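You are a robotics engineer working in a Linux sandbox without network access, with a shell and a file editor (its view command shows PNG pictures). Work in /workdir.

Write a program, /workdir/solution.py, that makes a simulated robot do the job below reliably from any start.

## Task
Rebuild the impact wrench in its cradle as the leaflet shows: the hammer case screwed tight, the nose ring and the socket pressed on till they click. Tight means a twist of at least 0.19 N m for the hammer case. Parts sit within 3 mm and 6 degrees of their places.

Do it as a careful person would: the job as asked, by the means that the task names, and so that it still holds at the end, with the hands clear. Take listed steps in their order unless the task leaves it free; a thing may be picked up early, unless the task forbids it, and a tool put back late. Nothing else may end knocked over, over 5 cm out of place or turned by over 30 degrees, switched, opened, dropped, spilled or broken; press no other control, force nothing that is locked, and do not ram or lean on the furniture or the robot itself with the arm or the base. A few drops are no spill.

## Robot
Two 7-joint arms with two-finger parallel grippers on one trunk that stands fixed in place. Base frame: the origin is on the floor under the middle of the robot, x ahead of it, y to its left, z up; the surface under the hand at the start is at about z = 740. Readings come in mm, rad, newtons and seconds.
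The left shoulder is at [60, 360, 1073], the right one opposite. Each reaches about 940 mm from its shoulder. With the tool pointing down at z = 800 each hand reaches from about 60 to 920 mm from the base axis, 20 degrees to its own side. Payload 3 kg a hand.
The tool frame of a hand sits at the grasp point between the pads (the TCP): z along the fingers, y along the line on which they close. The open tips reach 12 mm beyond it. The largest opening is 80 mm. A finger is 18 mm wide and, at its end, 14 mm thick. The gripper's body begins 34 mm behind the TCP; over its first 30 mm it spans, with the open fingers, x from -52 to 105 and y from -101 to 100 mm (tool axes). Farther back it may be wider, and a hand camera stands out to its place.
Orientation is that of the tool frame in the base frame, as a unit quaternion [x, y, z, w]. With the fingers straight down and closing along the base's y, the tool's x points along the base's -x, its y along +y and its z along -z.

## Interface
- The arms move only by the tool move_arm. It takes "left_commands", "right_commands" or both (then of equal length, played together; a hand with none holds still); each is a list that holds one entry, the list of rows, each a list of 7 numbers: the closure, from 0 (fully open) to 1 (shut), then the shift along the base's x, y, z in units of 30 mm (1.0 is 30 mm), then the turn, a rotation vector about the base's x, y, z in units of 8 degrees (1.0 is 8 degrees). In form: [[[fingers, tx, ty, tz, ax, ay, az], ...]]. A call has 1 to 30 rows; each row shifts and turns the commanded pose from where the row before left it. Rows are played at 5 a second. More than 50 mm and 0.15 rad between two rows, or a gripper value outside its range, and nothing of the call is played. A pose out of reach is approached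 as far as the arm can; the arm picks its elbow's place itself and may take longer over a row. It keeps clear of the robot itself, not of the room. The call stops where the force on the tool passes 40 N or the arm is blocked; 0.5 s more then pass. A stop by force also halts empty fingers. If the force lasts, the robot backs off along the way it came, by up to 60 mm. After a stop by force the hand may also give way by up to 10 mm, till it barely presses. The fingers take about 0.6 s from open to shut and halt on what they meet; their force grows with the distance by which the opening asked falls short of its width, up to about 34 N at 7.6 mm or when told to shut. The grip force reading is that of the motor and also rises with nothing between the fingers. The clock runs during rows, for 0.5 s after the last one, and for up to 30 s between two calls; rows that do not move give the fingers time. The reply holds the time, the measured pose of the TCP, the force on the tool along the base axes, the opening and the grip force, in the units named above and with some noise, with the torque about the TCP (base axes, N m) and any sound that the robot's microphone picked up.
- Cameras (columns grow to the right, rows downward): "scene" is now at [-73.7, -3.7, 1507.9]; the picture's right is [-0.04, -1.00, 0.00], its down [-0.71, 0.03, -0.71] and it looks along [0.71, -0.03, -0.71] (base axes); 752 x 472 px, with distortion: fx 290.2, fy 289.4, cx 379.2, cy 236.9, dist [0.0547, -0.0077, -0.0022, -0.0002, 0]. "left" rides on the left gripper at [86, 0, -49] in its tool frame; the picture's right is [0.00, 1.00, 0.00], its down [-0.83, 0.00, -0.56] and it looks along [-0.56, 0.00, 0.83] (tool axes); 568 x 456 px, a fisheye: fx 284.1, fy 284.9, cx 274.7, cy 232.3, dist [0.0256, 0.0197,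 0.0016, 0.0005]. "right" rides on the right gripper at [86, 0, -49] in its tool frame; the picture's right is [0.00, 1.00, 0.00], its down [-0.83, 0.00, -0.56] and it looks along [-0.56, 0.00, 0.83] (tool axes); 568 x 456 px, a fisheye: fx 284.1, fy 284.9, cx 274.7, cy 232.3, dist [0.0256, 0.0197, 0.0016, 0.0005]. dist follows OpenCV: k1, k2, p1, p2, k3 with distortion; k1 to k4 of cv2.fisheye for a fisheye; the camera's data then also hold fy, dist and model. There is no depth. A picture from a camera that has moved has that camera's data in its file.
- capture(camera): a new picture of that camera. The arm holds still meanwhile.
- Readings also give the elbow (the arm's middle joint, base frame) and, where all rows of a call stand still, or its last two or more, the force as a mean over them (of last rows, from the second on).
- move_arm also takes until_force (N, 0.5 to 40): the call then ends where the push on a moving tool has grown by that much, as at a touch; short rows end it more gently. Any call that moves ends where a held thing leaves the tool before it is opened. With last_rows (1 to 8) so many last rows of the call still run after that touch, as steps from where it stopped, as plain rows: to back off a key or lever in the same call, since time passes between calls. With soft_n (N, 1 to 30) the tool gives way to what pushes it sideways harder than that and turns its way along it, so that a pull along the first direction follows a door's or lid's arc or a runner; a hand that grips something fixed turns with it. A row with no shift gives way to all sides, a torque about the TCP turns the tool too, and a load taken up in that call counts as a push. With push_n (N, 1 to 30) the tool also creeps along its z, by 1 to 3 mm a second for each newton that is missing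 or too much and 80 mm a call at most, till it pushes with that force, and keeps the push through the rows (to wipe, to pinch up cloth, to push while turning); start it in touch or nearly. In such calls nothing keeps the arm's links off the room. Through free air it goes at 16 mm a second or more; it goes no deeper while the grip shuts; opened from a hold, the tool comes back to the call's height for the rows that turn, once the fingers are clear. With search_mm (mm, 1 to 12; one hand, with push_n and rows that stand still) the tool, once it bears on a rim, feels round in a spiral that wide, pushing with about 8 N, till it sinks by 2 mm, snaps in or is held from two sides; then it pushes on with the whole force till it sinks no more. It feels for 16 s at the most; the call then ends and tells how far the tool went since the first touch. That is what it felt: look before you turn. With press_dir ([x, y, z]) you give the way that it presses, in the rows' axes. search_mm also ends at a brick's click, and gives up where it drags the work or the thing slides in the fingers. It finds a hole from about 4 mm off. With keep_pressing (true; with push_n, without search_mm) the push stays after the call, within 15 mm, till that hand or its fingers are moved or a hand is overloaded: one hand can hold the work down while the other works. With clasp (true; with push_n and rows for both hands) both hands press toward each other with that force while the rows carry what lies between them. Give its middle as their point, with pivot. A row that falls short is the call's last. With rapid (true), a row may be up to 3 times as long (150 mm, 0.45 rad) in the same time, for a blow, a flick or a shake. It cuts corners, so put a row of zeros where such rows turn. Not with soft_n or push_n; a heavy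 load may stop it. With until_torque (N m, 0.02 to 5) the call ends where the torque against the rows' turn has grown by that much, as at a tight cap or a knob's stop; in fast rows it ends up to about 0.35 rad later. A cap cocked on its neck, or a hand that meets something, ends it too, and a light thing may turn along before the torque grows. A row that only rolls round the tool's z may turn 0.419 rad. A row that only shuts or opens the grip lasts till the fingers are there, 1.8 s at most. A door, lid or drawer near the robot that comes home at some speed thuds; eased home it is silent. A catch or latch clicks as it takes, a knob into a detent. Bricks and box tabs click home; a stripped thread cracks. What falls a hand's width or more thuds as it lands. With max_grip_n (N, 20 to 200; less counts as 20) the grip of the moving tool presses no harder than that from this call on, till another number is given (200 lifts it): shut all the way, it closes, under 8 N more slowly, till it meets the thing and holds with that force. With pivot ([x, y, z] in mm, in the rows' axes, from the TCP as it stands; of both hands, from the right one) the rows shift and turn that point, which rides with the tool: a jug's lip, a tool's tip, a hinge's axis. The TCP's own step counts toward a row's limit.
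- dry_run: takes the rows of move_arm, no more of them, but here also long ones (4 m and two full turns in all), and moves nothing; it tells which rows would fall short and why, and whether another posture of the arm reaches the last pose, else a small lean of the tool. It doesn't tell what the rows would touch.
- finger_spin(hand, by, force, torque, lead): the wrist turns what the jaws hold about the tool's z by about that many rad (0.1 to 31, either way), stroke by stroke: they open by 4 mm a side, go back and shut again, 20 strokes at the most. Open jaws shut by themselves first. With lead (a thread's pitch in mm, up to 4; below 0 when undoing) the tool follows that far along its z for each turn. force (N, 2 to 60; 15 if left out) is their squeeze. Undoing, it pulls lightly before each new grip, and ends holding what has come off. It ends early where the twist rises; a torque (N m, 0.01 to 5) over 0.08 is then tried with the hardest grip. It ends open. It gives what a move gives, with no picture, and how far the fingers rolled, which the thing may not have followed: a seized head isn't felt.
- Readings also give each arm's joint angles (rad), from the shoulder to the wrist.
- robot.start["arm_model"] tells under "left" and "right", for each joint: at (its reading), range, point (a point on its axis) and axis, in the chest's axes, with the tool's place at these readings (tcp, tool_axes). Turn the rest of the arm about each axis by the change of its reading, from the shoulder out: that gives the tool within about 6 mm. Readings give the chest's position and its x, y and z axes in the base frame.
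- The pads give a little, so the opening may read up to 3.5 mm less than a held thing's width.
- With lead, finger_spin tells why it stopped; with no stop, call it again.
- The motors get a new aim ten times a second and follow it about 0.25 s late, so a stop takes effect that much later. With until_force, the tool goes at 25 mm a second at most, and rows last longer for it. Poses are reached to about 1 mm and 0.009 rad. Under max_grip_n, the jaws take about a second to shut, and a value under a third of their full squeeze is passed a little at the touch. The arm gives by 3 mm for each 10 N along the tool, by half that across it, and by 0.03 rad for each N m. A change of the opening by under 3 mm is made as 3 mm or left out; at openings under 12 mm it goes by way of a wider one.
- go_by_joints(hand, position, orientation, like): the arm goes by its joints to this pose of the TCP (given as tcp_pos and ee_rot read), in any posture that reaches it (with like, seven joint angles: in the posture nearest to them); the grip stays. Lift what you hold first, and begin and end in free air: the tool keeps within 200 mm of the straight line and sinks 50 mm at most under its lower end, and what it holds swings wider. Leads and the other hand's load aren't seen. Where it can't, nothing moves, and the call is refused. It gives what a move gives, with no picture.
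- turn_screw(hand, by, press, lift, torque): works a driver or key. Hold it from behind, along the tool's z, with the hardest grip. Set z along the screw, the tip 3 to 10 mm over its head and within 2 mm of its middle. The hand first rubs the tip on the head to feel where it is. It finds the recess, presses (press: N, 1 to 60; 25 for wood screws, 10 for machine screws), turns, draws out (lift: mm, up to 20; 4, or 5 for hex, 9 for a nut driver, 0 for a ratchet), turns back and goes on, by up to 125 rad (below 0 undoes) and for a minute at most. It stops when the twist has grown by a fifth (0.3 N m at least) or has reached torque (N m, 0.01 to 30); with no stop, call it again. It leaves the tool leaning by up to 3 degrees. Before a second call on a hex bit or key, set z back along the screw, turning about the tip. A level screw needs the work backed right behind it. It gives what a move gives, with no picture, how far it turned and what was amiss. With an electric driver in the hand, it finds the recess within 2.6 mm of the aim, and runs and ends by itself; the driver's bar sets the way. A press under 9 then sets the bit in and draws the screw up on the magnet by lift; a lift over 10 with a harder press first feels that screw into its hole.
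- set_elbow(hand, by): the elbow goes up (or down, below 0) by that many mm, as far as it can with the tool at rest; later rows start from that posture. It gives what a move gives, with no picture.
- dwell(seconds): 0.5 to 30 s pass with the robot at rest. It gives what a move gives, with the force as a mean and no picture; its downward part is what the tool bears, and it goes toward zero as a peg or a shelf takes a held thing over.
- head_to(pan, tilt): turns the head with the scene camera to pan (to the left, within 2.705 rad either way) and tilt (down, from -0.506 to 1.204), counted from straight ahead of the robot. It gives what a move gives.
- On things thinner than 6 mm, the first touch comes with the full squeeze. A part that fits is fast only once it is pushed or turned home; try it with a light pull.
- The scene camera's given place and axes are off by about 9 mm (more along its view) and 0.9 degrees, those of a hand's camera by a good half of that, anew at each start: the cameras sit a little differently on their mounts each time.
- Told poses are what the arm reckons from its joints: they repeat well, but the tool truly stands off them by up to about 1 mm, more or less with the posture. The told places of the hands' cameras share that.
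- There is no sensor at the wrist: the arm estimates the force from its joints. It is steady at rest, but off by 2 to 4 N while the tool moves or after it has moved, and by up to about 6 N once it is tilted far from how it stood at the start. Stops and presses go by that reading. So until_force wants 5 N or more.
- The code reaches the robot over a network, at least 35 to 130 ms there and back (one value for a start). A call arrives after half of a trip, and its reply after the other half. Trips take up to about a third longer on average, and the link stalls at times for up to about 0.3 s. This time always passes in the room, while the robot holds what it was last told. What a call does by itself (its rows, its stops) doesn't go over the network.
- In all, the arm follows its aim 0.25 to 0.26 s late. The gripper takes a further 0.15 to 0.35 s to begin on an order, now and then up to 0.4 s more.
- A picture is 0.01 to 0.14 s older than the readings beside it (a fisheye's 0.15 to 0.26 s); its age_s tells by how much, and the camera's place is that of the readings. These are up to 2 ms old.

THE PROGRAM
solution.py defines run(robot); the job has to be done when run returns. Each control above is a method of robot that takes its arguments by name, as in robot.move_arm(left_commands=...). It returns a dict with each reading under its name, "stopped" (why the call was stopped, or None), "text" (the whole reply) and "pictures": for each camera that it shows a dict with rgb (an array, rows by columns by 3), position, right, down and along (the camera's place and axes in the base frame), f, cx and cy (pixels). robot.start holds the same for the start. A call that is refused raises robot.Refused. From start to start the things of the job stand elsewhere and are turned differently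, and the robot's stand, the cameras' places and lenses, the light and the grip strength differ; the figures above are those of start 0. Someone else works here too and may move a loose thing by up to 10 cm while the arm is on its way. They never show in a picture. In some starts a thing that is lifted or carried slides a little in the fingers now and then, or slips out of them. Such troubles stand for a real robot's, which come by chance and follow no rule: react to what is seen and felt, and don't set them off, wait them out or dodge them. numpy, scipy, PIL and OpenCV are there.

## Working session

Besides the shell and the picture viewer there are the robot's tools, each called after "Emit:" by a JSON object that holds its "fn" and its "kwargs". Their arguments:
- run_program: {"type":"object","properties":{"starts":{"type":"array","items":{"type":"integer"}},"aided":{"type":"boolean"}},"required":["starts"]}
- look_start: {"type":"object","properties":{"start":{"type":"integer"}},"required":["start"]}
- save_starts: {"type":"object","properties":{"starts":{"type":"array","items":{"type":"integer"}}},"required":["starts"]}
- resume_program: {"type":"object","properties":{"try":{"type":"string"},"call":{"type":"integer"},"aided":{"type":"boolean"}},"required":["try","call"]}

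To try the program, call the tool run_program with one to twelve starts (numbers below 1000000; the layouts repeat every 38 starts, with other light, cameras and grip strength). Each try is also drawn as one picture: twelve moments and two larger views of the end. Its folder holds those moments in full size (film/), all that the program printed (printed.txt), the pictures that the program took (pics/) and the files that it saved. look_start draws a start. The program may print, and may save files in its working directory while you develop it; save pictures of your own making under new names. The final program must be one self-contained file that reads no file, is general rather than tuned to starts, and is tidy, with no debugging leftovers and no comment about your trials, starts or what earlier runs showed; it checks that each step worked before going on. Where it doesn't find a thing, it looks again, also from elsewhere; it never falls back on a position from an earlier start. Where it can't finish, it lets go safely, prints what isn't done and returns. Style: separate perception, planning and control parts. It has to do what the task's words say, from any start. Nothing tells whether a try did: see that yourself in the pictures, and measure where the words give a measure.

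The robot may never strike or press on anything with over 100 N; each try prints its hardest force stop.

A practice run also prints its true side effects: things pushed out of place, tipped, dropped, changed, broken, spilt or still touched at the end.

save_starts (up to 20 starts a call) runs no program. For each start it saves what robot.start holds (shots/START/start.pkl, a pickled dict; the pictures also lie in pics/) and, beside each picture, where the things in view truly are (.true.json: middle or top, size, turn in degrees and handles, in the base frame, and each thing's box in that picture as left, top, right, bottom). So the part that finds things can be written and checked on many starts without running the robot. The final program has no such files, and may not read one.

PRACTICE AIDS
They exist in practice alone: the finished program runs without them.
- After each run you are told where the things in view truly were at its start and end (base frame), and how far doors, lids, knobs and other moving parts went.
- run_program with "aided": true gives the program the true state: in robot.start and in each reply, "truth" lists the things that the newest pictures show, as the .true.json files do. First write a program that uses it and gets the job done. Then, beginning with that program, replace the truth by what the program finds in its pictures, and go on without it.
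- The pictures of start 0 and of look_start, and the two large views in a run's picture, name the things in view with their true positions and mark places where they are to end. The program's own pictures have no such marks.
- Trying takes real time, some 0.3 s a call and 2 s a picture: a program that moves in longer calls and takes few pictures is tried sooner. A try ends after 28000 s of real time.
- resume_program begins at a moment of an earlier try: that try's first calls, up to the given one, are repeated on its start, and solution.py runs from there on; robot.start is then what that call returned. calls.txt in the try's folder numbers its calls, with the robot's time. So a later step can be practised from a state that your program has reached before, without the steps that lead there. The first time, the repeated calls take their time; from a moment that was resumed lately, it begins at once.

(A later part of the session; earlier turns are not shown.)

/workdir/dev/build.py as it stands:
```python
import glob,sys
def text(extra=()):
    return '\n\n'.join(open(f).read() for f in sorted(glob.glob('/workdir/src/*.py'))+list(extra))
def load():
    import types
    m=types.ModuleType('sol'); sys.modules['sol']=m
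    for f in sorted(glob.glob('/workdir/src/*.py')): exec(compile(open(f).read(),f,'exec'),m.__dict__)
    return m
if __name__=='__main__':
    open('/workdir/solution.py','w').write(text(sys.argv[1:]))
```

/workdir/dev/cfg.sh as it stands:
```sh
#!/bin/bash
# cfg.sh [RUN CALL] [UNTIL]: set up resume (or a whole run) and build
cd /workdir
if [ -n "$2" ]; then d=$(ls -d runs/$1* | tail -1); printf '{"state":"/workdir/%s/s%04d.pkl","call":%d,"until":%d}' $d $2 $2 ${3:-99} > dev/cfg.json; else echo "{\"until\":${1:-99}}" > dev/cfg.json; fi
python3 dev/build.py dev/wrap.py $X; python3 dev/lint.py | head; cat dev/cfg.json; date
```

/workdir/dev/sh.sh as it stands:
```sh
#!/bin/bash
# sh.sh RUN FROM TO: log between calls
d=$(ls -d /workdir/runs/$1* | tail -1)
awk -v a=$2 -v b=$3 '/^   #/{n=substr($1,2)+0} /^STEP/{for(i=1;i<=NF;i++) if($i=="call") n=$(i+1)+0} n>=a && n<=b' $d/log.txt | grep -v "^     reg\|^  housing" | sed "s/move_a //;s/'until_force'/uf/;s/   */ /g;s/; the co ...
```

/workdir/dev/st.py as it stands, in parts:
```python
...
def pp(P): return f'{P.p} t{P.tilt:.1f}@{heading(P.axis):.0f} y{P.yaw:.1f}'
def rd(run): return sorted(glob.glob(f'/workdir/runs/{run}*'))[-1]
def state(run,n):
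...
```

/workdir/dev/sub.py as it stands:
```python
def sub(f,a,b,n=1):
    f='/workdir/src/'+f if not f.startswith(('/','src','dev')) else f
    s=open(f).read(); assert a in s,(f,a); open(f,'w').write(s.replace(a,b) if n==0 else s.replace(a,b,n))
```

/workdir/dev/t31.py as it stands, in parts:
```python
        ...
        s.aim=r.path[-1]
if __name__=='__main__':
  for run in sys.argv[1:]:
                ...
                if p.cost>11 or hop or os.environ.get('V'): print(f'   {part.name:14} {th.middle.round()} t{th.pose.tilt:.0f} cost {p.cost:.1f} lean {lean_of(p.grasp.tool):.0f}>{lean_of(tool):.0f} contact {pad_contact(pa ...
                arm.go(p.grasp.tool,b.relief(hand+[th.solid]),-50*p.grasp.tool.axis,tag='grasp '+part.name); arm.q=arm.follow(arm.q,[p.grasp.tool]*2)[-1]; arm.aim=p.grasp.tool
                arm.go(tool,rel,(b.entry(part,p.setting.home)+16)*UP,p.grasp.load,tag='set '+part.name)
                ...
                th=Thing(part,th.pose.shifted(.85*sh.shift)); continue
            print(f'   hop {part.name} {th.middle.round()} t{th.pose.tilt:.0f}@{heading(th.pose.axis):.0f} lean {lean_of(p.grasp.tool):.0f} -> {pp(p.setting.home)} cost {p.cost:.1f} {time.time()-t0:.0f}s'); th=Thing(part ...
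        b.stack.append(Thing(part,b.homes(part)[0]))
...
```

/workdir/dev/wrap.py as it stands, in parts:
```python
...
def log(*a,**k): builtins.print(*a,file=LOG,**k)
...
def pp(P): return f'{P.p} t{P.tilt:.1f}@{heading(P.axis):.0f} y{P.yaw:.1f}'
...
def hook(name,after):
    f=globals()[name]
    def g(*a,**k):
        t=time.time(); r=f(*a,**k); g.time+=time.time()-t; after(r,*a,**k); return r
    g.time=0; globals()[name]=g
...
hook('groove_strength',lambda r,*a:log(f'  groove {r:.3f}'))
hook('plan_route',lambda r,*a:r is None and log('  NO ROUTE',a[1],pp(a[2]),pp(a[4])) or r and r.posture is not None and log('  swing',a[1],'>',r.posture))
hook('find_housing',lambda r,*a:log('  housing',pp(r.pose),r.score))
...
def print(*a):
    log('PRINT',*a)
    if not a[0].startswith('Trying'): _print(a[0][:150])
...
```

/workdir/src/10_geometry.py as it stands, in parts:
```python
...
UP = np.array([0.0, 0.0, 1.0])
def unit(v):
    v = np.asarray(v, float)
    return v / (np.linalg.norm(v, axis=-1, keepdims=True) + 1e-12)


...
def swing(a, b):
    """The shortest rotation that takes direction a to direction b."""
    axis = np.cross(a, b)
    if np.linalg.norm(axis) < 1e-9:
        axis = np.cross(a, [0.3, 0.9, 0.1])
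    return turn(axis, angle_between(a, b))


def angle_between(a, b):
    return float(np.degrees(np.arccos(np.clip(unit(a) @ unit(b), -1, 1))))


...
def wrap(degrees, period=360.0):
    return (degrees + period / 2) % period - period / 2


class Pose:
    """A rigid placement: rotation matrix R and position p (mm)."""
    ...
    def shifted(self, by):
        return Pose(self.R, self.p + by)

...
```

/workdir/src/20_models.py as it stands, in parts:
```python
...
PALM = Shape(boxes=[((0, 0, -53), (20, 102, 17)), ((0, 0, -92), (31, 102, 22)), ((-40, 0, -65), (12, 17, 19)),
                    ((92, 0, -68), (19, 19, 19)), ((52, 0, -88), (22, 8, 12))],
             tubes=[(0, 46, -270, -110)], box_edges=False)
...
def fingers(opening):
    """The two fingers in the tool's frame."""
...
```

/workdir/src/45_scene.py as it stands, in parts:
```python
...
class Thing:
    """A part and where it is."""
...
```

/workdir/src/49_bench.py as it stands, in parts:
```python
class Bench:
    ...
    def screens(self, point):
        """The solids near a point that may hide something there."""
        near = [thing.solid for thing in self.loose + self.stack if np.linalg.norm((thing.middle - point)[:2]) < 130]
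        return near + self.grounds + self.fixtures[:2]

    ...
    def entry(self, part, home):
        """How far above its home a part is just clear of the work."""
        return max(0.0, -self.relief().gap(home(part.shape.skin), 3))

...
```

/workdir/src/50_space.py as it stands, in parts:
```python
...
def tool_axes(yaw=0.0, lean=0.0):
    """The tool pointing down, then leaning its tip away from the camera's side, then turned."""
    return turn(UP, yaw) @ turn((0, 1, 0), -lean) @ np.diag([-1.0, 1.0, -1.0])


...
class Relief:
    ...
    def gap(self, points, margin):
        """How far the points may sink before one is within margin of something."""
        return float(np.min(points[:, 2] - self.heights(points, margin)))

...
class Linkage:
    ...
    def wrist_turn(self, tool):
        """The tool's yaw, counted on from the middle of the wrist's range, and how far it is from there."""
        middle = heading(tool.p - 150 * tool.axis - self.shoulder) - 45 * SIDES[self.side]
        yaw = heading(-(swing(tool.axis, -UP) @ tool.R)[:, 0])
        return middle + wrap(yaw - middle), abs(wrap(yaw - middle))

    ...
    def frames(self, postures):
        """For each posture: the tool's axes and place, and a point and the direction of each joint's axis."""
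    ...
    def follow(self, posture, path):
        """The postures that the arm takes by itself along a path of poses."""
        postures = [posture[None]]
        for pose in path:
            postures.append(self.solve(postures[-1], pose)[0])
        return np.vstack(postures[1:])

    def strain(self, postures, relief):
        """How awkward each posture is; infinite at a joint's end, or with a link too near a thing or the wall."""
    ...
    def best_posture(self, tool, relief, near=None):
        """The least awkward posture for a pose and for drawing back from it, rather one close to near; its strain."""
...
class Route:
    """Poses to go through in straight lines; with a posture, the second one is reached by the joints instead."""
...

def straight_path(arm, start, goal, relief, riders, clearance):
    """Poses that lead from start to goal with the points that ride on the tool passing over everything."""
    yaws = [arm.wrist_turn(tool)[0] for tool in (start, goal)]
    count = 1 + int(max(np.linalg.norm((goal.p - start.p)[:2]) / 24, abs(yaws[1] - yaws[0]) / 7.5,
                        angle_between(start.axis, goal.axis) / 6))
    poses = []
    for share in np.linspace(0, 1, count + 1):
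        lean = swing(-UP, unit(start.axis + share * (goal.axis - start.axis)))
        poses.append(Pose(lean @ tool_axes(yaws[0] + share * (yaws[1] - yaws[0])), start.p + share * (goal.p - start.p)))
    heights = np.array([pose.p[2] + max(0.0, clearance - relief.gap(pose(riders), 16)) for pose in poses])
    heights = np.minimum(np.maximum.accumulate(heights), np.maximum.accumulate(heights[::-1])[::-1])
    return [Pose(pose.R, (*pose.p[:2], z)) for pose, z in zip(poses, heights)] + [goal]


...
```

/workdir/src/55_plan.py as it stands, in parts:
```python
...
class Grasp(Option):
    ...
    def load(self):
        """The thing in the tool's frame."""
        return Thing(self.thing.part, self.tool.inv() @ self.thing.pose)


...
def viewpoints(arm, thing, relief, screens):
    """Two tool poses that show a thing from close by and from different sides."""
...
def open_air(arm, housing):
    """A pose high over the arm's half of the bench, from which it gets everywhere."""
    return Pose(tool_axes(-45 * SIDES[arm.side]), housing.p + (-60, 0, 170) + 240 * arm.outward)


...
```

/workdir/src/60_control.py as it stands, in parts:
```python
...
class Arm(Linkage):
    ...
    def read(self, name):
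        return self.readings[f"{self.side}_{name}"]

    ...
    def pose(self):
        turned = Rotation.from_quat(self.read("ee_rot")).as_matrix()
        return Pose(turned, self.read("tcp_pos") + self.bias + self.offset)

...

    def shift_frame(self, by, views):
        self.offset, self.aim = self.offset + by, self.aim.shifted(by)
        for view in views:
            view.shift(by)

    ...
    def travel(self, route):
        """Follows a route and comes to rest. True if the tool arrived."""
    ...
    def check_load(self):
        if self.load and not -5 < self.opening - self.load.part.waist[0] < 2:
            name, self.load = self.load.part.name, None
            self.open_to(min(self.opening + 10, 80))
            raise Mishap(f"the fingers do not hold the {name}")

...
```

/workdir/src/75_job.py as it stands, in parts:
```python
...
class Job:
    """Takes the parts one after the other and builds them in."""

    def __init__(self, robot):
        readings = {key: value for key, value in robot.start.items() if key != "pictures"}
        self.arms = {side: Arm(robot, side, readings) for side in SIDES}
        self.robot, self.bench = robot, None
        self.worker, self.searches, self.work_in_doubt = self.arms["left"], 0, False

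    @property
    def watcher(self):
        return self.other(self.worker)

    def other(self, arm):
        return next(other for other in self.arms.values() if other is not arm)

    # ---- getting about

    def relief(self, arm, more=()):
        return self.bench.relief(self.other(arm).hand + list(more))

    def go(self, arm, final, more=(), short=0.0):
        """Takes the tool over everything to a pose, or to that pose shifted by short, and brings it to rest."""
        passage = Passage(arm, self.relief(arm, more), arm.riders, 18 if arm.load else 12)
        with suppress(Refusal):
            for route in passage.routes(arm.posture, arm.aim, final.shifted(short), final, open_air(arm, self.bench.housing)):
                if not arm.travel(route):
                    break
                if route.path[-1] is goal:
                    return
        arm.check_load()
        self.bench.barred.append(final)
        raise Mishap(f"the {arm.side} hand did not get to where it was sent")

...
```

```bash
cd /workdir && python3 - <<'EOF'
import sys,re; sys.path.insert(0,'dev')
from sub import sub
s=open('src/75_job.py').read()
a=s.index('    def go(self, arm'); b=s.index('        arm.check_load()\n        self.bench.barred.append(final)')
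s=s[:a]+'''    def go(self, arm, final, more=(), short=0.0):
        """Takes the tool over everything to a pose, or to that pose shifted by short, and brings it to rest."""
        relief, detour = self.relief(arm, more), open_air(arm, self.bench.housing)
        with suppress(Refusal):
            route = plan_route(arm, final.shifted(short), final, relief)
            if route is None and arm.travel(plan_route(arm, detour, detour, relief) or straight_route(arm, detour, relief)):
                route = plan_route(arm, final.shifted(short), final, relief)
            if route and arm.travel(route):
                return
'''+s[b:]
open('src/75_job.py','w').write(s)
s=open('src/50_space.py').read()
a=s.index('def straight_path(')
s=s[:a]+'''def straight_route(arm, goal, relief):
    """A route in straight lines on which the hand and its load pass over everything."""
    start, riders = arm.aim, arm.riders
    first, last = (arm.wrist_turn(tool)[0] for tool in (start, goal))
    count = 1 + int(max(np.linalg.norm((goal.p - start.p)[:2]) / 24, abs(last - first) / 7.5,
                        angle_between(start.axis, goal.axis) / 6))
    poses = []
    for share in np.linspace(0, 1, count + 1):
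        lean = swing(-UP, unit(start.axis + share * (goal.axis - start.axis)))
        poses.append(Pose(lean @ tool_axes(first + share * (last - first)), start.p + share * (goal.p - start.p)))
    heights = np.array([pose.p[2] + max(0.0, arm.clearance - relief.gap(pose(riders), 16)) for pose in poses])
    heights = np.minimum(np.maximum.accumulate(heights), np.maximum.accumulate(heights[::-1])[::-1])
    return Route([Pose(pose.R, (*pose.p[:2], z)) for pose, z in zip(poses, heights)] + [goal])


def joint_route(arm, goal, posture, relief):
    """The lowest route that rises, swings into the posture by the joints and sinks; or None."""
    riders = arm.riders
    for rises in sorted(product((0, 25, 55, 90, 130, 180), repeat=2), key=sum):
        tops = [end.shifted(rise * UP) for end, rise in zip((arm.aim, goal), rises)]
        first, last = (arm.follow(angles, [top] * 2)[-1] for angles, top in zip((arm.posture, posture), tops))
        between = np.linspace(first, last, 3 + int(np.abs(last - first).max() / 0.07))
        R, p, _, _ = arm.frames(between)
        points = (riders @ R.transpose(0, 2, 1) + p[:, None]).reshape(-1, 3)
        if relief.gap(points, 16) > arm.clearance + 6 and stays_usable(arm.strain(between, relief)):
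            return Route(tops + [goal], last)
    return None


def stays_usable(strains):
    """Whether a row of postures, which may begin with unusable ones, soon is usable and stays so."""
    usable = np.isfinite(strains)
    return usable[min(usable.argmax(), len(usable) // 3):].all()


def plan_route(arm, goal, final, relief):
    """A route to goal that leaves the arm in a good posture for going on to final; None if there is none."""
    posture, least = arm.best_posture(final, relief, arm.posture)
    straight = straight_route(arm, goal, relief)
    strains = arm.strain(arm.follow(arm.posture, straight.path + [final]), relief)
    straight = straight if stays_usable(strains) else None
    if straight and strains[-1] < least + 0.6 or np.isinf(least):
        return straight
    return joint_route(arm, goal, posture, relief) or straight
'''
open('src/50_space.py','w').write(s)
sub('60_control.py','''    def shift_frame(self''','''    @property
    def riders(self):
        """Points all over the hand and its load, in the tool's frame."""
        front = self.load.pose(self.load.part.shape.coarse_skin) if self.load else fingers(round(self.asked_opening)).skin
        return np.vstack([PALM.coarse_skin, fingers(round(self.opening)).skin, front])

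    @property
    def clearance(self):
        return 18 if self.load else 12

    def shift_frame(self''')
sub('dev/wrap.py',"""hook('plan_route',lambda r,*a:r is None and log('  NO ROUTE',a[1],pp(a[2]),pp(a[4])) or r and r.posture is not None and log('  swing',a[1],'>',r.posture))""",
"""hook('plan_route',lambda r,a,g,f,rel:r is None and log('  NO ROUTE',a.posture,pp(a.aim),pp(f),a.best_posture(f,rel)) or r and r.posture is not None and log('  swing',a.posture,'>',r.posture))""")
s=open('dev/t31.py').read()
a=s.index('    def go(s'); b=s.index("if __name__")
s=s[:a]+'''    posture=property(lambda s:s.q)
    def run(s,r,tag):
        if r.posture is None: s.q=s.follow(s.q,r.path)[-1]
        else:
            if os.environ.get('V'): print('   swing',tag,s.q,'>',r.posture,[round(p.p[2]) for p in r.path])
            s.q=s.follow(r.posture,r.path[1:])[-1]; s.sw+=1
        s.aim=r.path[-1]
    def go(s,final,rel,short=0.,load=None,tag=''):
        t=time.time(); s.clearance=18 if load else 12
        s.riders=np.vstack([PALM.coarse_skin,fingers(80 if not load else round(load.part.waist[0])).skin]+([load.pose(load.part.shape.coarse_skin)] if load else []))
        r=plan_route(s,final.shifted(short),final,rel); s.n+=1; s.t+=time.time()-t
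        if r is None:
            hub=open_air(s,b.housing); h=plan_route(s,hub,hub,rel); print('   detour',tag,'' if h else 'FORCED'); s.run(h or straight_route(s,hub,rel),'hub'); r=plan_route(s,final.shifted(short),final,rel)
        if r is None: print('   NO ROUTE',tag,s.q,pp(s.aim),pp(final),s.best_posture(final,rel)); s.q=s.best_posture(final,rel)[0]; s.aim=final.shifted(short); return
        s.run(r,tag)
    def carry(s,p,rel,relth,up,tag):
        tool=p.setting.tool
        s.go(p.grasp.tool,relth,-50*p.grasp.tool.axis,tag='grasp '+tag); s.q=s.follow(s.q,[p.grasp.tool]*2)[-1]; s.aim=p.grasp.tool
        s.go(tool,rel,up*UP,p.grasp.load,tag='set '+tag)
        s.aim=tool.shifted(-50*tool.axis); s.q=s.follow(s.q,[tool,s.aim,s.aim])[-1]
'''+s[b:]
a=s.index("                arm.go(p.grasp.tool"); b=s.index("                break\n")
s=s[:a]+"                arm.carry(p,rel,b.relief(hand+[th.solid]),b.entry(part,p.setting.home)+16,part.name)\n"+s[b:]
s=s.replace("{time.time()-t0:.0f}s'); th=Thing(part,p.setting.home)","{time.time()-t0:.0f}s'); arm.carry(p,rel,b.relief(hand+[th.solid]),20,'hop '+part.name); th=Thing(part,p.setting.home)\n            for v in viewpoints(arm,th,b.relief(hand+[th.solid]),b.screens(th.middle)): arm.go(v,b.relief(hand+[th.solid]),tag='view '+part.name)")
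open('dev/t31.py','w').write(s)
EOF
cd dev; (python3 t31.py 0 2 3 4 5 > /tmp/a.txt & python3 t31.py 6 7 8 027_start18 027_start27 > /tmp/b.txt; wait); cat /tmp/a.txt /tmp/b.txt | cut -c1-220
```

```text
0
   hop hammer case [ 811. -187.  779.] t90@1 lean 0 -> [583.9  -73.31 769.7 ] t90.0@-128 y-128.1 cost 7.5 2s
   hammer case    [ 555. -110.  770.] t90 cost 8.4 lean 30>60 contact 14.5 fall 0.0 yaw 52>180 0.5+0.6s
   {'left': (44, 0, 3.6), 'right': (45, 4, 4.1)} 38s
2
   hop rotor [874. 234. 751.] t91@-5 lean 29 -> [675.02 446.44 752.4 ] t90.0@-124 y-124.2 cost 15.0 1s
   rotor          [657. 420. 752.] t90 cost 12.8 lean 38>52 contact 17.5 fall 0.0 yaw -124>-60 0.4+0.4s
   hop anvil [ 677. -126.  750.] t96@108 lean 18 -> [ 617.17 -105.9   750.35] t90.0@-131 y-142.0 cost 15.3 0s
   anvil          [ 603. -122.  750.] t90 cost 11.0 lean 30>60 contact 15.0 fall 0.0 yaw 49>-79 0.5+0.2s
   hop hammer case [ 774. -125.  770.] t90@1 lean 15 -> [ 661.73 -408.78  769.7 ] t90.0@-138 y-138.1 cost 10.4 2s
   hammer case    [ 627. -440.  770.] t90 cost 10.2 lean 33>60 contact 14.5 fall 0.0 yaw 46>180 0.5+1.3s
   {'left': (48, 2, 4.1), 'right': (49, 3, 4.3)} 43s
3
   hop hammer case [ 748. -169.  783.] t103@10 lean 32 -> [ 560.88 -111.41  769.7 ] t90.0@-107 y-106.4 cost 14.9 1s
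   hammer case    [ 547. -156.  770.] t90 cost 6.8 lean 60>30 contact 9.5 fall 0.0 yaw -107>59 0.6+0.5s
   hop socket [ 800. -594.  754.] t92@-157 lean 35 -> [ 561. -160.  740.] t0.0@63 y61.8 cost 14.9 2s
   socket         [ 561. -160.  759.] t0 cost 0.9 lean 0>0 contact 18.0 fall 0.0 yaw 33>61 0.5+0.6s
   {'left': (44, 0, 3.6), 'right': (49, 2, 4.4)} 41s
4
   hop hammer case [ 825. -172.  777.] t91@-56 lean 42 -> [561. -40. 740.] t0.0@-36 y-35.9 cost 15.4 3s
   hammer case    [561. -40. 787.] t0 cost 1.4 lean 0>0 contact 8.0 fall 0.0 yaw 69>60 0.5+1.7s
   {'left': (44, 0, 3.6), 'right': (45, 5, 4.1)} 41s
5
   SHOVE anvil [ 652. -129.  749.] t96@139 (array([-20.78,  12.  ,   0.  ]), array([ 644.2 , -122.41,  761.61]), 77, np.float64(1.4))
   hop anvil [ 635. -119.  749.] t96@139 lean 9 -> [564.31 -99.22 750.34] t90.0@-104 y-94.4 cost 13.3 1s
   hop anvil [ 559. -120.  750.] t90@-104 lean 30 -> [565. -54. 740.] t0.0@-4 y5.6 cost 10.3 1s
   anvil          [565. -54. 761.] t0 cost 1.4 lean 0>0 contact 18.0 fall 0.0 yaw 161>65 0.5+0.7s
   hop hammer case [ 785. -171.  778.] t90@50 lean 0 -> [ 690.7 -469.   769.7] t90.0@123 y123.4 cost 9.4 1s
   hammer case    [ 665. -430.  770.] t90 cost 6.6 lean 52>38 contact 11.0 fall 0.0 yaw 123>60 0.5+0.4s
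   hop socket [ 801. -376.  758.] t106@-96 lean 16 -> [ 577.25 -111.48  753.4 ] t90.0@-130 y-129.3 cost 7.7 1s
   socket         [ 565. -126.  753.] t90 cost 11.9 lean 30>60 contact 8.0 fall 0.0 yaw 50>179 0.5+0.3s
   {'left': (44, 0, 3.6), 'right': (57, 6, 5.0)} 42s
6
   socket         [ 810. -366.  763.] t92 cost 11.6 lean 35>60 contact 9.0 fall 0.0 yaw 57>75 0.5+0.2s
   {'left': (44, 0, 3.7), 'right': (41, 2, 3.5)} 38s
7
   hop rotor [625. 113. 753.] t91@-94 lean 14 -> [679.91 397.66 752.4 ] t90.0@136 y135.7 cost 12.6 1s
   rotor          [657. 420. 752.] t90 cost 9.4 lean 30>60 contact 13.5 fall 0.0 yaw -44>-180 0.5+0.4s
   hop hammer case [ 893. -118.  769.] t91@-58 lean 30 -> [ 787.38 -177.01  778.5 ] t90.0@-119 y-118.6 cost 13.2 1s
   hammer case    [ 765. -218.  778.] t90 cost 7.8 lean 54>38 contact 11.0 fall 0.0 yaw -111>60 0.4+0.5s
   {'left': (48, 2, 4.1), 'right': (45, 2, 4.1)} 39s
8
   {'left': (44, 0, 3.6), 'right': (41, 4, 3.7)} 35s
027_start18
   hop socket [ 734. -506.  754.] t91@-36 lean 1 -> [ 726.12 -270.38  762.23] t90.0@-124 y-123.7 cost 7.4 1s
   socket         [ 716. -286.  762.] t90 cost 9.8 lean 30>60 contact 18.0 fall 0.0 yaw 56>-90 0.5+0.2s
   {'left': (44, 2, 3.7), 'right': (45, 0, 3.7)} 36s
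027_start27
   anvil          [ 590. -146.  749.] t97 cost 11.5 lean 45>52 contact 10.0 fall 0.0 yaw 171>80 0.5+0.3s
   hop hammer case [ 821. -140.  778.] t90@78 lean 0 -> [581.33 -15.4  769.7 ] t90.0@-147 y-146.5 cost 9.0 3s
   hammer case    [542. -41. 770.] t90 cost 8.5 lean 30>60 contact 14.5 fall 0.0 yaw 213>75 0.5+1.8s
   {'left': (44, 2, 3.8), 'right': (45, 6, 4.1)} 40s
```

```bash
cd /workdir && sed -i 's#d=$(ls -d /workdir/runs/$1\* | tail -1)#d=$(ls -d /workdir/runs/$1 /workdir/runs/$1* 2>/dev/null | grep -x "/workdir/runs/$1" | head -1); d=${d:-$(ls -d /workdir/runs/$1* | tail -1)}#' dev/sh.sh && sed -i 's#d=$(ls -d runs/$1\* | tail -1);#d=runs/$1; [ -d $d ] || d=$(ls -d runs/$1* | tail -1);#' dev/cfg.sh && sed -i "s#^def rd(run): return #def rd(run): return f'/workdir/runs/{run}' if os.path.isdir(f'/workdir/runs/{run}') else #" dev/st.py && df -h /workdir | tail -1 && du -sh runs && dev/cfg.sh && dev/sh.sh 027_start2 50 210 | grep -v "^ #" | head -70
```

```text
/dev/vda        252G  3.1G   79G   4% /
1.5G	runs
attr? self DIRECTIONS 723
attr? self DIRECTIONS 736
attr? seen append 823
attr? self SIZE 1325
attr? self SIZE 1332
attr? self BELLY 1420
attr? self DIRECTIONS 736
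attr? self CORNER 1332
attr? self DIRECTIONS 724
{"until":99}
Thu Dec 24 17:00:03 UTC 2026
 seated stator [665.71 0.07 771.97] t0.0@-30 y164.3 s0.44
 off [-0.05 0.03 -0.34]
STEP 1 rotor call 52 t=161s cpu=59
 rec rotor [842.88 236.54 753.89] t91.1@-5 y-4.9 s0.37
STEP 1 rotor call 58 t=166s cpu=60
 SEARCH left ['rotor']
 found rotor [875. 234. 752.] t92 s0.45
STEP 1 rotor call 85 t=193s cpu=65
 rec rotor [842.92 236.39 753.77] t90.9@-5 y-4.6 s0.34
STEP 1 rotor call 89 t=198s cpu=66
 seated rotor [666.19 -0.25 767.03] t0.2@-65 y-0.7 s0.16
 off [0.44 -0.29 -0.28]
 rec rotor [669.11 10.01 824.46] t149.7@-136 y-140.8 s0.20
 verify_ stator [665.93 0.13 771.87] t0.3@-24 y164.3 s0.58
 SEARCH right ['rotor']
 found rotor [888. -517. 769.] t36 s0.30
STEP 1 rotor call 128 t=238s cpu=77
 rec rotor [917.63 -530.23 744.16] t42.0@159 y160.8 s0.20
STEP 1 rotor call 134 t=245s cpu=78
 SEARCH left ['rotor']
 found rotor [875. 234. 752.] t93 s0.48
STEP 1 rotor call 172 t=276s cpu=83
 rec rotor [842.81 236.42 753.84] t91.4@-5 y-4.7 s0.37
 plan None
 plan cost 12.3 grasp [895.13 232.08 755.24] lean 29 yaw -185 home [677.63 424.73 752.4 ] t90.0@138 y138.3 fall 0.4
 plan cost 5.9 grasp [630.37 466.91 756.46] lean 30 yaw -42 home [665.76 0.04 767.32] t0.0@0 y-30.7 fall 0.0
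 reach_f rotor [842.46 236.22 753.83] t91.4@-5 y-4.7 s0.40
STEP 1 rotor call 191 t=293s cpu=85
 rec rotor [678.29 424.72 752.7 ] t89.3@138 y138.4 s0.46
 plan cost 5.2 grasp [631.95 465.94 755.27] lean 29 yaw -42 home [665.76 0.04 767.32] t0.0@0 y-30.7 fall 0.0
 reach_f rotor [677.65 425.02 752.7 ] t89.3@138 y138.4 s0.63
 MISHAP the left hand did not get to where it was sent
PRINT Trying again: the left hand did not get to where it was sent.
STEP 1 rotor call 206 t=306s cpu=86
PRINT Stopping: there is no place to put the rotor down. Not built in: rotor, bearing plate, planet carrier, planet gear, planet gear, planet gear, ri
```

```bash
cd /workdir && dev/sh.sh 027_start2 196 206 | head -30; cat dev/ts.py; python3 dev/ts.py 027_start2 56 90 rec; cat src/45_scene.py
```

```text
 #197 l5 [629.2 467.6 813.7] F[-0.6 0.1 0.4] w22.6 E427,1313 q0.5,0.3 
 #198 l7 [612.9 482.2 798.6] F[1. -0.6 1.8] w22.6 E489,1301 q0.8,0.2 
 #199 set_el l0 {'by': 200} [613.4 481.5 798.8] F[-0.1 0. 2.5] w22.6 E457,1307 q1.0,0.3 
 #200 l4 [612.7 481.8 798.3] F[-0.2 -0.3 2.2] w22.6 E457,1306 q1.0,0.3 
 reach_f rotor [677.65 425.02 752.7 ] t89.3@138 y138.4 s0.63
 #202 l15 {uf: 8} [630.4 466. 754.7] F[-0.8 -0.3 5.8] w22.4 E469,1271 q1.1,0.2 
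 #203 l4 [630.4 466.2 754.7] F[-0.6 0. 6.1] w8.9 E469,1271 q1.1,0.2 
 #204 l13 [646.2 243.2 811.1] F[-0.6 -0.1 0. ] w8.9 E525,1193 q0.6,-0.5 
 #205 set_el l0 {'by': 200} [646.4 243.4 811.1] F[0.3 0.3 0.5] w8.9 E406,1259 q-0.7,-0.5 
 #206 l18 [651.4 163.4 847.6] F[0.1 0.2 3.5] w8.9 E418,1250 q0.1,-0.6 
 MISHAP the left hand did not get to where it was sent
PRINT Trying again: the left hand did not get to where it was sent.
STEP 1 rotor call 206 t=306s cpu=86
PRINT Stopping: there is no place to put the rotor down. Not built in: rotor, bearing plate, planet carrier, planet gear, planet gear, planet gear, ri
# contact sheet of a run's tiles: ts.py RUN from to [tag]
import sys,glob,cv2,numpy as np
d=sorted(glob.glob(f'/workdir/runs/{sys.argv[1]}*'))[-1]; a,b=int(sys.argv[2]),int(sys.argv[3]); tag=sys.argv[4:] 
F=[f for f in sorted(glob.glob(d+'/t0*.png')+glob.glob(d+'/t1*.png')) if a<=int(f.split('/')[-1][1:5])<=b and (not tag or any(t in f.split('/')[-1] for t in tag))]
T=[cv2.imread(f) for f in F][:42]; c=min(7 if len(T)%7==0 else 6,len(T))
while len(T)%c: T.append(T[0]*0)
cv2.imwrite('/workdir/pics/a.png',np.vstack([np.hstack(T[i:i+c]) for i in range(0,len(T),c)]))
# ======================================================================
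# Perception: the bench as a whole
# ======================================================================

@dataclass(eq=False)
class Thing:
    """A part and where it is."""
    part: Part
    pose: Pose
    score: float = 1.0

    @property
    def middle(self):
        return self.pose(self.part.shape.middle)

    @property
    def solid(self):
        return self.part.shape, self.pose

    @property
    def upturned(self):
        return Thing(self.part, self.pose @ Pose(turn((1, 0, 0), 180), self.part.shape.height * UP), self.score)

    def overlaps(self, other):
        inside = self.part.shape.distance(self.pose.local(other.pose(other.part.shape.skin))) < 1.0
        apart = np.linalg.norm(self.middle - other.middle)
        return inside.mean() > 0.15 or apart < 0.6 * max(self.part.shape.radius, other.part.shape.radius)


def red_middle(views):
    """Roughly the middle of the red wrench, or None."""
    middles = []
    for view in views:
        r, g, b = np.moveaxis(view.smooth + 4, -1, 0)
        rays = view.rays(np.argwhere((r > 2.1 * g) & (g < 1.13 * b) & (r > 45))[:, ::-1]) @ view.camera.R.T
        rays = rays[rays[:, 2] < -0.2]
        points = view.eye + rays * (TABLE + RIM_HEIGHT - view.eye[2]) / rays[:, 2:]
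        points = points[np.linalg.norm(points[:, :2], axis=1) < 1100]
        if len(points) > 400:
            middles.append(np.median(points, 0))
    return np.mean(middles, 0) if middles else None


def find_housing(views, red):
    """The fit of the housing's bore; the cradle's long sides tell how it is turned."""
    around = red - RED_FROM_BORE * level(0)
    near = best_views(views, around, 10)
    if len(near) < 2:
        return Fit(Pose(), 0.0)
    lows = TABLE + RIM_HEIGHT + HOUSING.skin[:, 2].min() + np.array([-1.0, 0.0, 1.0])
    rough = resting_poses(near, HOUSING, np.eye(3)[None], around, lows, 39, 1)[0]
    bore = fit_pose(near, HOUSING, rough.pose, (3, 3, 3), (0.01, 0.01, 0.01))
    plates = [fit_pose(near, BASE_PLATE, Pose(turn(UP, yaw), bore.pose.p), (0.1, 1, 0.3), (0.01, 0.01, 2),
                       reaches=(5, 3, 1.5), step=5) for yaw in range(-18, 19, 2)]
    return Fit(Pose(max(plates, key=lambda fit: fit.score).pose.R, bore.pose.p), bore.score)


class Chart:
    """The tones that several views show on a level plane, on a grid of 2 mm."""

    def __init__(self, views, box, height, screens=()):
        x, y = np.meshgrid(np.arange(box[0], box[1], 2.0), np.arange(box[2], box[3], 2.0), indexing="ij")
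        self.points = np.dstack([x, y, np.full(x.shape, height)])
        layers = []
        for view in views:
            layer = tones(sample(view.smooth, view.project(self.points))) - view.table_tone
            seen = np.linalg.norm(self.points - view.eye, axis=-1) < 400
            seen[seen] = view.shows(self.points[seen])
            seen[seen] = ~screened(view, self.points[seen], screens, 4)
            layer[~seen] = np.nan
            layers.append(layer)
        self.layers = np.array(layers)
        self.count = np.isfinite(self.layers[..., 0]).sum(0)
        self.tone = self.median(self.layers)

    def median(self, layers):
        """The median over the views that show a cell, 0 where none does."""
        index = (np.maximum(self.count - 1, 0) // 2).reshape(1, *self.count.shape, *[1] * (layers.ndim - 3))
        return np.nan_to_num(np.take_along_axis(np.sort(layers, 0), index, 0)[0])

    def at(self, image, points):
        """The values of a map on this grid at some points, 0 beyond its border."""
        return sample(np.pad(image.astype(np.float32), 1), (points[..., 1::-1] - self.points[0, 0, 1::-1]) / 2 + 1)

    def under(self, shape, pose, margin):
        """The cells that a solid covers."""
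        cells = np.rint((pose(shape.fine_skin)[:, :2] - self.points[0, 0, :2]) / 2).astype(int)
        cells = cells[((cells >= 0) & (cells < self.count.shape)).all(1)]
        cover = np.zeros(self.count.shape, np.uint8)
        cover[cells[:, 0], cells[:, 1]] = 1
        return cv2.dilate(cover, disc(margin / 2)) > 0

    def table_tone(self):
        """The commonest tone, which is the table's."""
        seen = self.tone[self.count > 1]
        return np.median(seen[seen[:, 0] < np.percentile(seen[:, 0], 75)], 0)


TONE_SPREAD = np.array([0.3, 0.13, 0.06])


def find_board(views, chart, shape):
    """The fit of a parts board, which is paler and warmer than the table."""
    pale = (chart.tone[..., 0] > 0.22) & (chart.tone[..., 1] > 0.08)
    cover = cv2.blur(pale.astype(np.float32), (105, 125), borderType=cv2.BORDER_CONSTANT)
    middle = chart.points[np.unravel_index(cover.argmax(), cover.shape)]
    starts = [Pose(turn(UP, yaw), (*middle[:2], TABLE)) for yaw in (-10, -5, 0, 5, 10)]
    return max((fit_pose(views, shape, start, (20, 20, 0.1), (0.01, 0.01, 5), reaches=(12, 9, 6, 3, 1.5), step=8)
                for start in starts), key=lambda fit: fit.score)


def find_leaflet(charts, housing):
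    """The pose of the leaflet's stand, from the line where the table's tone gives way to paper."""
    def contrast(x, yaw):
        line = np.array([x, housing.p[1], 0]) + np.arange(-400, 400, 4)[:, None] * level(yaw + 90)
        total = 0.0
        for chart, paper in zip(charts, papers):
            steps = chart.at(paper, line + np.array([3, 6, 9, -3, -6, -9])[:, None, None] * level(yaw))
            total += np.sum(steps[:3] - steps[3:])
        return total

    papers = [(chart.tone[..., 0] > 0.25) & (chart.tone[..., 1] < 0.08) for chart in charts]
    x, yaw = max(product(np.arange(200, 340, 3) + housing.p[0], range(-24, 25, 2)), key=lambda key: contrast(*key))
    return Pose(turn(UP, yaw) @ turn((0, 1, 0), -LEAFLET_SLOPE), (x, housing.p[1], TABLE))


def oddness(chart, grounds, solids):
    """For each cell, how unlike the bare table, board or cradle it looks; 0 under the known solids."""
    covered = np.any([chart.under(*solid, 7) for solid in solids], 0)
    off = np.linalg.norm(chart.layers / TONE_SPREAD, axis=-1)
    for ground in grounds:
        on = chart.under(*ground, 0)
        if np.sum(on & ~covered & (chart.count > 1)) > 200:
            tone = np.median(chart.tone[on & ~covered & (chart.count > 1)], 0)
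            own, on = np.linalg.norm((chart.layers - tone) / TONE_SPREAD, axis=-1), on.astype(np.uint8)
            off = np.where(cv2.erode(on, disc(2)), own, np.where(cv2.dilate(on, disc(2)), np.minimum(off, own), off))
    glitter = chart.median(np.abs(chart.layers[..., 0] - chart.tone[..., 0])) / 0.2
    return (np.clip(chart.median(off) + glitter - 1.0, 0, 2.5) * (chart.count > 1) * ~covered).astype(np.float32)


def find_parts(views, chart, odd, wanted, tumbled, housing):
    """Explains the odd places of the chart, the oddest first, by the wanted parts."""
    lows, guesses, left = TABLE + np.arange(0, 19, 1.5), [], odd.copy()
    likeness = {part: odd * (np.linalg.norm((chart.tone - part.tone) / (0.6, 0.35, 0.14), axis=-1) < 1.6)
                for part in wanted}
    for _ in range(45):
        found = choose_things(guesses, wanted)
        blurred = cv2.GaussianBlur(left, (0, 0), 2.5)
        if blurred.max() < 0.3 or sum(thing.score > 0.42 for thing in found) == len(wanted):
            break
        spot, here = chart.points[np.unravel_index(blurred.argmax(), blurred.shape)], []
        for part, like in likeness.items():
            around = gather(chart.points, np.minimum(like, 1) * (left > 0), spot, part.shape.radius)
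            near = [] if around is None else best_views(views, around, 0.5 * part.shape.radius)
            if len(near) > 1:
                fit = match_part(near, part, around, lows, tumbled, [(HOUSING, housing), (HANDLE, housing)])
                beside = np.linalg.norm((fit.pose(part.shape.middle) - housing.p)[:2]) > 35
                here.append(Thing(part, fit.pose, fit.score * beside))
        guesses += here
        left[np.linalg.norm(chart.points - spot, axis=-1) < 14] = 0
        best = max(here, key=lambda thing: thing.score, default=None)
        if best and best.score > 0.38:
            left[chart.under(*best.solid, 8 + 0.2 * best.part.shape.height)] = 0
    return choose_things(guesses, wanted)


def gather(points, weights, spot, radius):
    """The middle of the weights near the spot, or None if they are too few for a thing of this size."""
    for size in (1.7, 1.25, 1.1):
        near = weights * (np.linalg.norm(points - spot, axis=-1) < size * radius)
        if 4 * near.sum() < 0.2 * radius ** 2:
            return None
        spot = np.tensordot(near, points, 2) / near.sum()
    return spot


def choose_things(guesses, wanted):
    """The best guesses that do not overlap, no more of a kind than are wanted."""
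    chosen = []
    for guess in sorted(guesses, key=lambda thing: -thing.score):
        room = wanted.count(guess.part) - sum(thing.part is guess.part for thing in chosen)
        if guess.score > 0.28 and room > 0 and not any(guess.overlaps(thing) for thing in chosen):
            chosen.append(guess)
    return chosenTraceback (most recent call last):
  File "/workdir/dev/ts.py", line 6, in <module>
    while len(T)%c: T.append(T[0]*0)
          ~~~~~~^~
ZeroDivisionError: integer modulo by zero
```

View /workdir/pics/a.png

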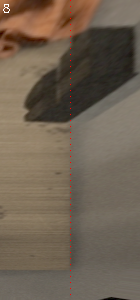

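```bash
cd /workdir && sed -i "s#^d=sorted(glob.glob(f'/workdir/runs/{sys.argv\[1\]}\*'))\[-1\]#d=(glob.glob(f'/workdir/runs/{sys.argv[1]}') or sorted(glob.glob(f'/workdir/runs/{sys.argv[1]}*')))[-1]#" dev/ts.py && python3 dev/ts.py 027_start2 56 200 rec; cat src/48_close.py
```

```text
# ======================================================================
# Perception: close looks
# ======================================================================

class Group:
    """The edges of several solids that are seen from one place, as one shape."""

    def __init__(self, solids, eye, step):
        self.middle, rows = solids[0][1].p, []
        for shape, pose in solids:
            points, tangents = shape.outline(pose.local(eye), step)
            points, seen = pose(points), np.ones(len(points), bool)
            for other, place in solids:
                if place is not pose:
                    seen &= ~other.hides(place.local(points), place.local(eye), 0.3)
            rows.append(np.c_[points, tangents @ pose.R.T][seen])
        self.rows = np.vstack(rows)

    def outline(self, eye, step):
        return self.rows[:, :3], self.rows[:, 3:]


def register(view, solids, screens):
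    """Shifts a view so that it shows the solids where they are known to be."""
    group = Group(solids, view.eye, 1.5)
    fit = fit_pose([view], group, Pose(), (2, 2, 0.15), (0.001,) * 3, swing(UP, group.middle - view.eye), screens,
                   reaches=(4, 3, 2, 1.5))
    view.shift(-fit.pose.p)
    return fit.score


def refit(views, thing, screens, shift=(3, 3, 3), twist=(8, 8, 8)):
    """The thing as new views show it near where it was."""
    fit = fit_pose(views, thing.part.shape, thing.pose, shift, twist, screens=screens)
    return Thing(thing.part, fit.pose, fit.score)


def recognise(views, thing, least_rise, most_rise, screens):
    """The thing as close views show it, however it is turned; what stands nearly upright stands flat."""
    if not views:
        return Thing(thing.part, thing.pose, 0.0)
    lows = thing.pose(thing.part.shape.skin)[:, 2].min() + np.arange(least_rise, most_rise, 1.5)
    fit = match_part(views, thing.part, thing.middle, lows, True, screens)
    guesses = [refit(views, Thing(thing.part, pose), screens) for pose in [thing.pose] + [fit.pose] * bool(fit.score)]
    for guess in guesses:
        guess.score *= credit(views, guess.part, guess.pose)
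    best = max(guesses, key=lambda guess: guess.score)
    vertical = UP * np.sign(best.pose.axis[2])
    if angle_between(best.pose.axis, vertical) < 1.5 + 30 / best.part.shape.radius:
        flat = Thing(best.part, best.pose.turned(swing(best.pose.axis, vertical), best.middle))
        return Thing(best.part, refit(views, flat, screens, twist=(0.01, 0.01, 8)).pose, best.score)
    return best


def fit_seated(views, part, home, screens):
    """A part as the views show it at its home, where shade may change its colour."""
    seen = refit(views, Thing(part, home), screens, (0.5, 0.5, 0.5), (0.5, 0.5, 3))
    return Thing(part, seen.pose, seen.score * tone_match(views, part, seen.pose, screens) ** 0.4)


def find_on_work(views, part, home, screens):
    """A part as close views show it at its home or askew above it."""
    seated, askew = fit_seated(views, part, home, screens), recognise(views, Thing(part, home), 0, 30, screens)
    return askew if askew.score > seated.score + 0.08 else seated


def is_home(thing, home):
    """Whether a thing sits well within what is asked."""
    part, off = thing.part, thing.middle - home(thing.part.shape.middle)
    tilt = min(thing.pose.tilt, 180 - thing.pose.tilt) if part.two_way else thing.pose.tilt
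    turned = part.yaw is not None and abs(wrap(thing.pose.yaw - home.yaw, part.shape.period)) > 5
    return bool(np.linalg.norm(off[:2]) < 2.2 and abs(off[2]) < 2.5 and tilt < 4.5 and not turned)


def fit_held(views, part, held, screens):
    """A part in the first view's fingers, which centre it between them but may let it slide and swing."""
    def attempt(start, give):
        fit = fit_pose(views, part.shape, start, give * np.array([0.2, 0.08, 0.15]), (0.3, 0.5 * give, 1.5), tool.R, screens)
        gripped = pad_contact(part, fit.pose.inv() @ tool, 11) > 0
        return Thing(part, fit.pose, fit.score * gripped * tone_match(views, part, fit.pose, screens))

    def way(thing):
        return np.linalg.norm(thing.pose(part.shape.coarse_skin) - firm.pose(part.shape.coarse_skin), axis=1).max()

    def close_score(thing):
        return fit_pose(views[:1], part.shape, thing.pose, (0.1,) * 3, (0.1,) * 3, screens=screens, reaches=(1.5,)).score

    def merit(thing):
        return thing.score - min(0.02 * way(thing), 0.08) - 0.04 * max(thing.middle[2] - firm.middle[2], 0)

    tool = views[0].tool
    firm = attempt(tool @ held, 1)
    swung = [tool @ held.turned(turn((0, 1, 0), angle), np.zeros(3)).shifted((0, 0, 8)) for angle in range(-48, 49, 6)]
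    slides = np.array([(x, 0, z) for x, z in product(np.arange(-12, 12.1, 1.5), repeat=2)]) @ tool.R.T
    rough = rough_poses(views, part.shape, np.array([pose.R for pose in swung]),
                        np.array([pose(part.shape.middle) for pose in swung]), slides)
    near = [firm.pose.shifted(tool.R @ (x, 0, z)) for x, z in ((0, 0), (2, 0), (-2, 0), (0, 2), (0, -2))]
    guesses = [firm] + [attempt(start, 4) for start in near + [fit.pose for fit in rough]]
    to_beat = max(close_score(guess) for guess in guesses if way(guess) < 2.5) + 0.04
    return max((guess for guess in guesses if way(guess) < 2.5 or close_score(guess) > to_beat), key=merit)


def fit_square(views, anvil, screens):
    """The anvil, turned and shifted as its square drive shows."""
    starts = [Thing(ANVIL, anvil.pose @ Pose(turn(UP, yaw))) for yaw in range(-40, 41, 10)]
    return max((refit(views, start, screens, (0.7, 0.7, 0.3), (0.1, 0.1, 6)) for start in starts), key=lambda seen: seen.score)


def brightness(view, points):
    """The brightness, on a log scale, at a 2-D array of points."""
    return tones(sample(view.smooth, view.project(points), cv2.INTER_CUBIC))[..., 0]


def groove_strength(views, pose):
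    """How strongly the socket's side is ringed where the groove near its drive end would be."""
    outward = np.array([level(angle) for angle in range(0, 360, 3)])
    points, ridges = pose(13.4 * outward[:, None] + np.arange(4.5, 15.6, 0.5)[:, None] * UP), [0.0]
    for view in views:
        shade = cv2.blur(brightness(view, points), (1, 5))
        ridge = (shade - cv2.blur(shade, (9, 1)))[:, 7:-7]
        facing = np.sum(outward @ pose.R.T * unit(view.eye - points[:, 11]), 1) > 0.35
        ridges += list(np.minimum(ridge.std(1), 0.15)[facing & view.shows(points[:, 11])])
    return np.mean(ridges)


def drive_end_first(views, socket):
    """The socket with its axis starting from the drive end."""
    return max(socket, socket.upturned, key=lambda way: groove_strength(views, way.pose))


def square_turn(views, socket):
    """The turn (degrees) of the dark square hole in the socket's underside, and how clear it is (0 to 1)."""
    pose, angles = refit(views, socket, (), (1, 1, 1), (0.1, 0.1, 0.1)).pose, np.radians(np.arange(0, 360, 3))
    circle = np.c_[np.cos(angles), np.sin(angles), 0 * angles]
    points = pose(np.arange(6.5, 8.6, 0.25)[:, None, None] * circle)
    shade = np.mean([sample(view.smooth, view.project(points)).mean((0, 2)) for view in views], 0)
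    wave = np.mean(shade * np.exp(4j * angles))
    return np.degrees(np.angle(wave)) / 4, 2 * abs(wave) ** 2 / (shade.var() + 1e-6)
```

View /workdir/pics/a.png

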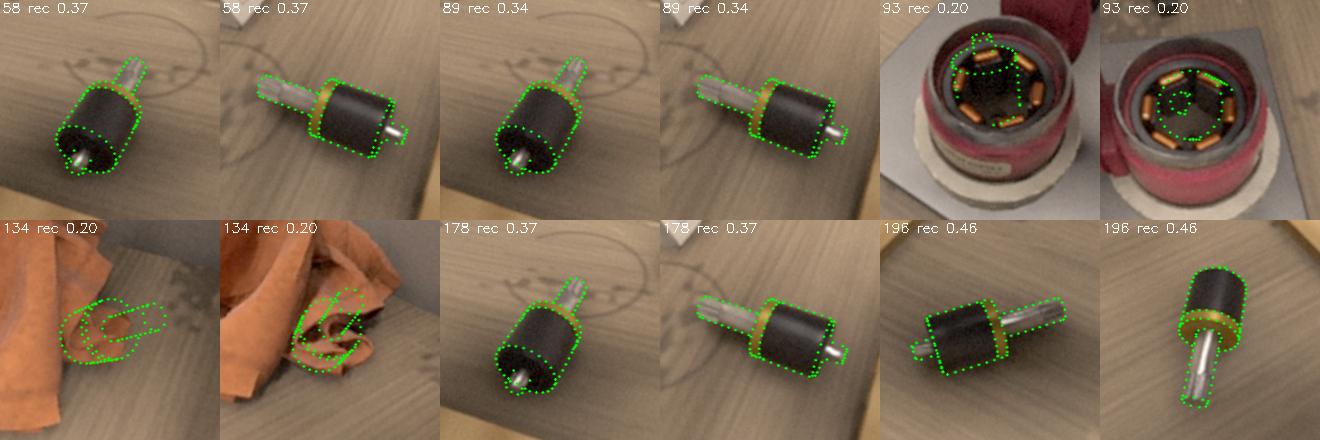

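```bash
cd /workdir && grep -H "^  rec " runs/02[3-7]*/log.txt | awk '{s=substr($NF,2)+0; if(s<0.47) print}' | sed 's/runs\///;s/\/log.txt://' | cut -c1-110; cat src/40_search.py | sed -n 1,200p | grep -n "def credit" -A22
```

```text
023_start8  rec anvil [ 587.22 -239.06  741.87] t18.2@-176 y-172.3 s0.33
023_start8  rec anvil [ 586.1  -238.4   741.91] t16.8@-173 y-172.9 s0.33
023_start8  rec anvil [ 585.8  -246.92  743.79] t3.2@-109 y-0.6 s0.25
026_start8  rec anvil [ 844.34 -349.14  739.72] t0.0@-122 y147.3 s0.43
027_start0  rec bearing [686.21 146.09 748.06] t20.1@-83 y-83.2 s0.46
027_start0  rec spring  [ 637.67 -205.64  757.42] t0.0@22 y0.0 s0.46
027_start0  rec anvil [ 722.73 -155.05  747.53] t21.5@97 y-168.4 s0.42
027_start0  rec hammer  [ 764.7  -194.31  778.91] t90.4@1 y1.2 s0.43
027_start0  rec hammer  [586.35 -71.14 770.56] t90.6@-128 y-127.7 s0.39
027_start0  rec hammer  [ 558.34 -104.82  739.57] t0.0@-88 y-33.0 s0.39
027_start18  rec rotor [765.14 287.16 752.09] t89.1@98 y97.5 s0.43
027_start18  rec rotor [755.04 270.73 753.04] t90.0@96 y96.3 s0.41
027_start18  rec cam sha [678.98 275.83 769.59] t115.9@107 y-173.7 s0.12
027_start18  rec hammer  [ 788.98 -230.91  778.82] t89.9@-86 y-86.5 s0.40
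027_start18  rec hammer  [ 907.37 -211.88  770.07] t91.0@-84 y-83.8 s0.41
027_start18  rec hammer  [ 914.17 -266.5   770.64] t90.8@-85 y-85.1 s0.41
027_start18  rec hammer  [ 683.94 -527.52  768.87] t90.7@-148 y-147.8 s0.39
027_start18  rec hammer  [ 628.91 -547.87  740.34] t0.0@-24 y0.2 s0.35
027_start18  rec hammer  [ 629.01 -548.07  740.19] t0.0@-35 y-0.0 s0.31
027_start18  rec hammer  [731.65 -82.27 865.46] t84.2@-170 y-170.5 s0.21
027_start18  rec hammer  [ 629.17 -548.06  740.35] t0.0@10 y-0.0 s0.32
027_start2  rec rotor [842.88 236.54 753.89] t91.1@-5 y-4.9 s0.37
027_start2  rec rotor [842.92 236.39 753.77] t90.9@-5 y-4.6 s0.34
027_start2  rec rotor [669.11  10.01 824.46] t149.7@-136 y-140.8 s0.20
027_start2  rec rotor [ 917.63 -530.23  744.16] t42.0@159 y160.8 s0.20
027_start2  rec rotor [842.81 236.42 753.84] t91.4@-5 y-4.7 s0.37
027_start2  rec rotor [678.29 424.72 752.7 ] t89.3@138 y138.4 s0.46
027_start27  rec rotor [558.86 394.83 752.24] t89.1@177 y177.2 s0.44
135:def credit(views, part, pose):
136-    """How believable (0 to 1) a pose is by the part's colour, its way up and its depth in the table."""
137-    sunk = TABLE - pose(part.shape.skin)[:, 2].min()
138-    upturned = pose.tilt > 130 and not part.two_way
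139-    return tone_match(views, part, pose) * np.clip(1.5 - sunk / 4, 0, 1) * (0.85 if upturned else 1)
140-
141-
142-def best_views(views, point, size, count=5):
143-    """The nearest views that show all within size (mm) of the point."""
144-    around = point + size * np.array([[0, 0, 0], [1, 0, 0], [-1, 0, 0], [0, 1, 0], [0, -1, 0]])
145-    showing = [view for view in views if view.shows(around).all() and np.linalg.norm(view.eye - point) < 450]
146-    return sorted(showing, key=lambda view: np.linalg.norm(view.eye - point))[:count]
147-
148-
149-def match_part(views, part, around, lows, tumbled=False, screens=()):
150-    """The best fit of a part whose middle is near around; its score includes the colour."""
151-    best = Fit(Pose(), 0.0)
152-    reach = 12 if part.shape.radius < 40 else 21
153-    for rough in resting_poses(views, part.shape, attitudes(part, tumbled), around, lows, reach):
154-        if rough.score * tone_match(views, part, rough.pose) > 0.2:
155-            fit = fit_pose(views, part.shape, rough.pose, (3, 3, 3), (8, 8, 8), screens=screens,
156-                           reaches=(4, 3, 2, 1.5, 1.5), step=2.0)
157-            fit.score *= credit(views, part, fit.pose)
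```

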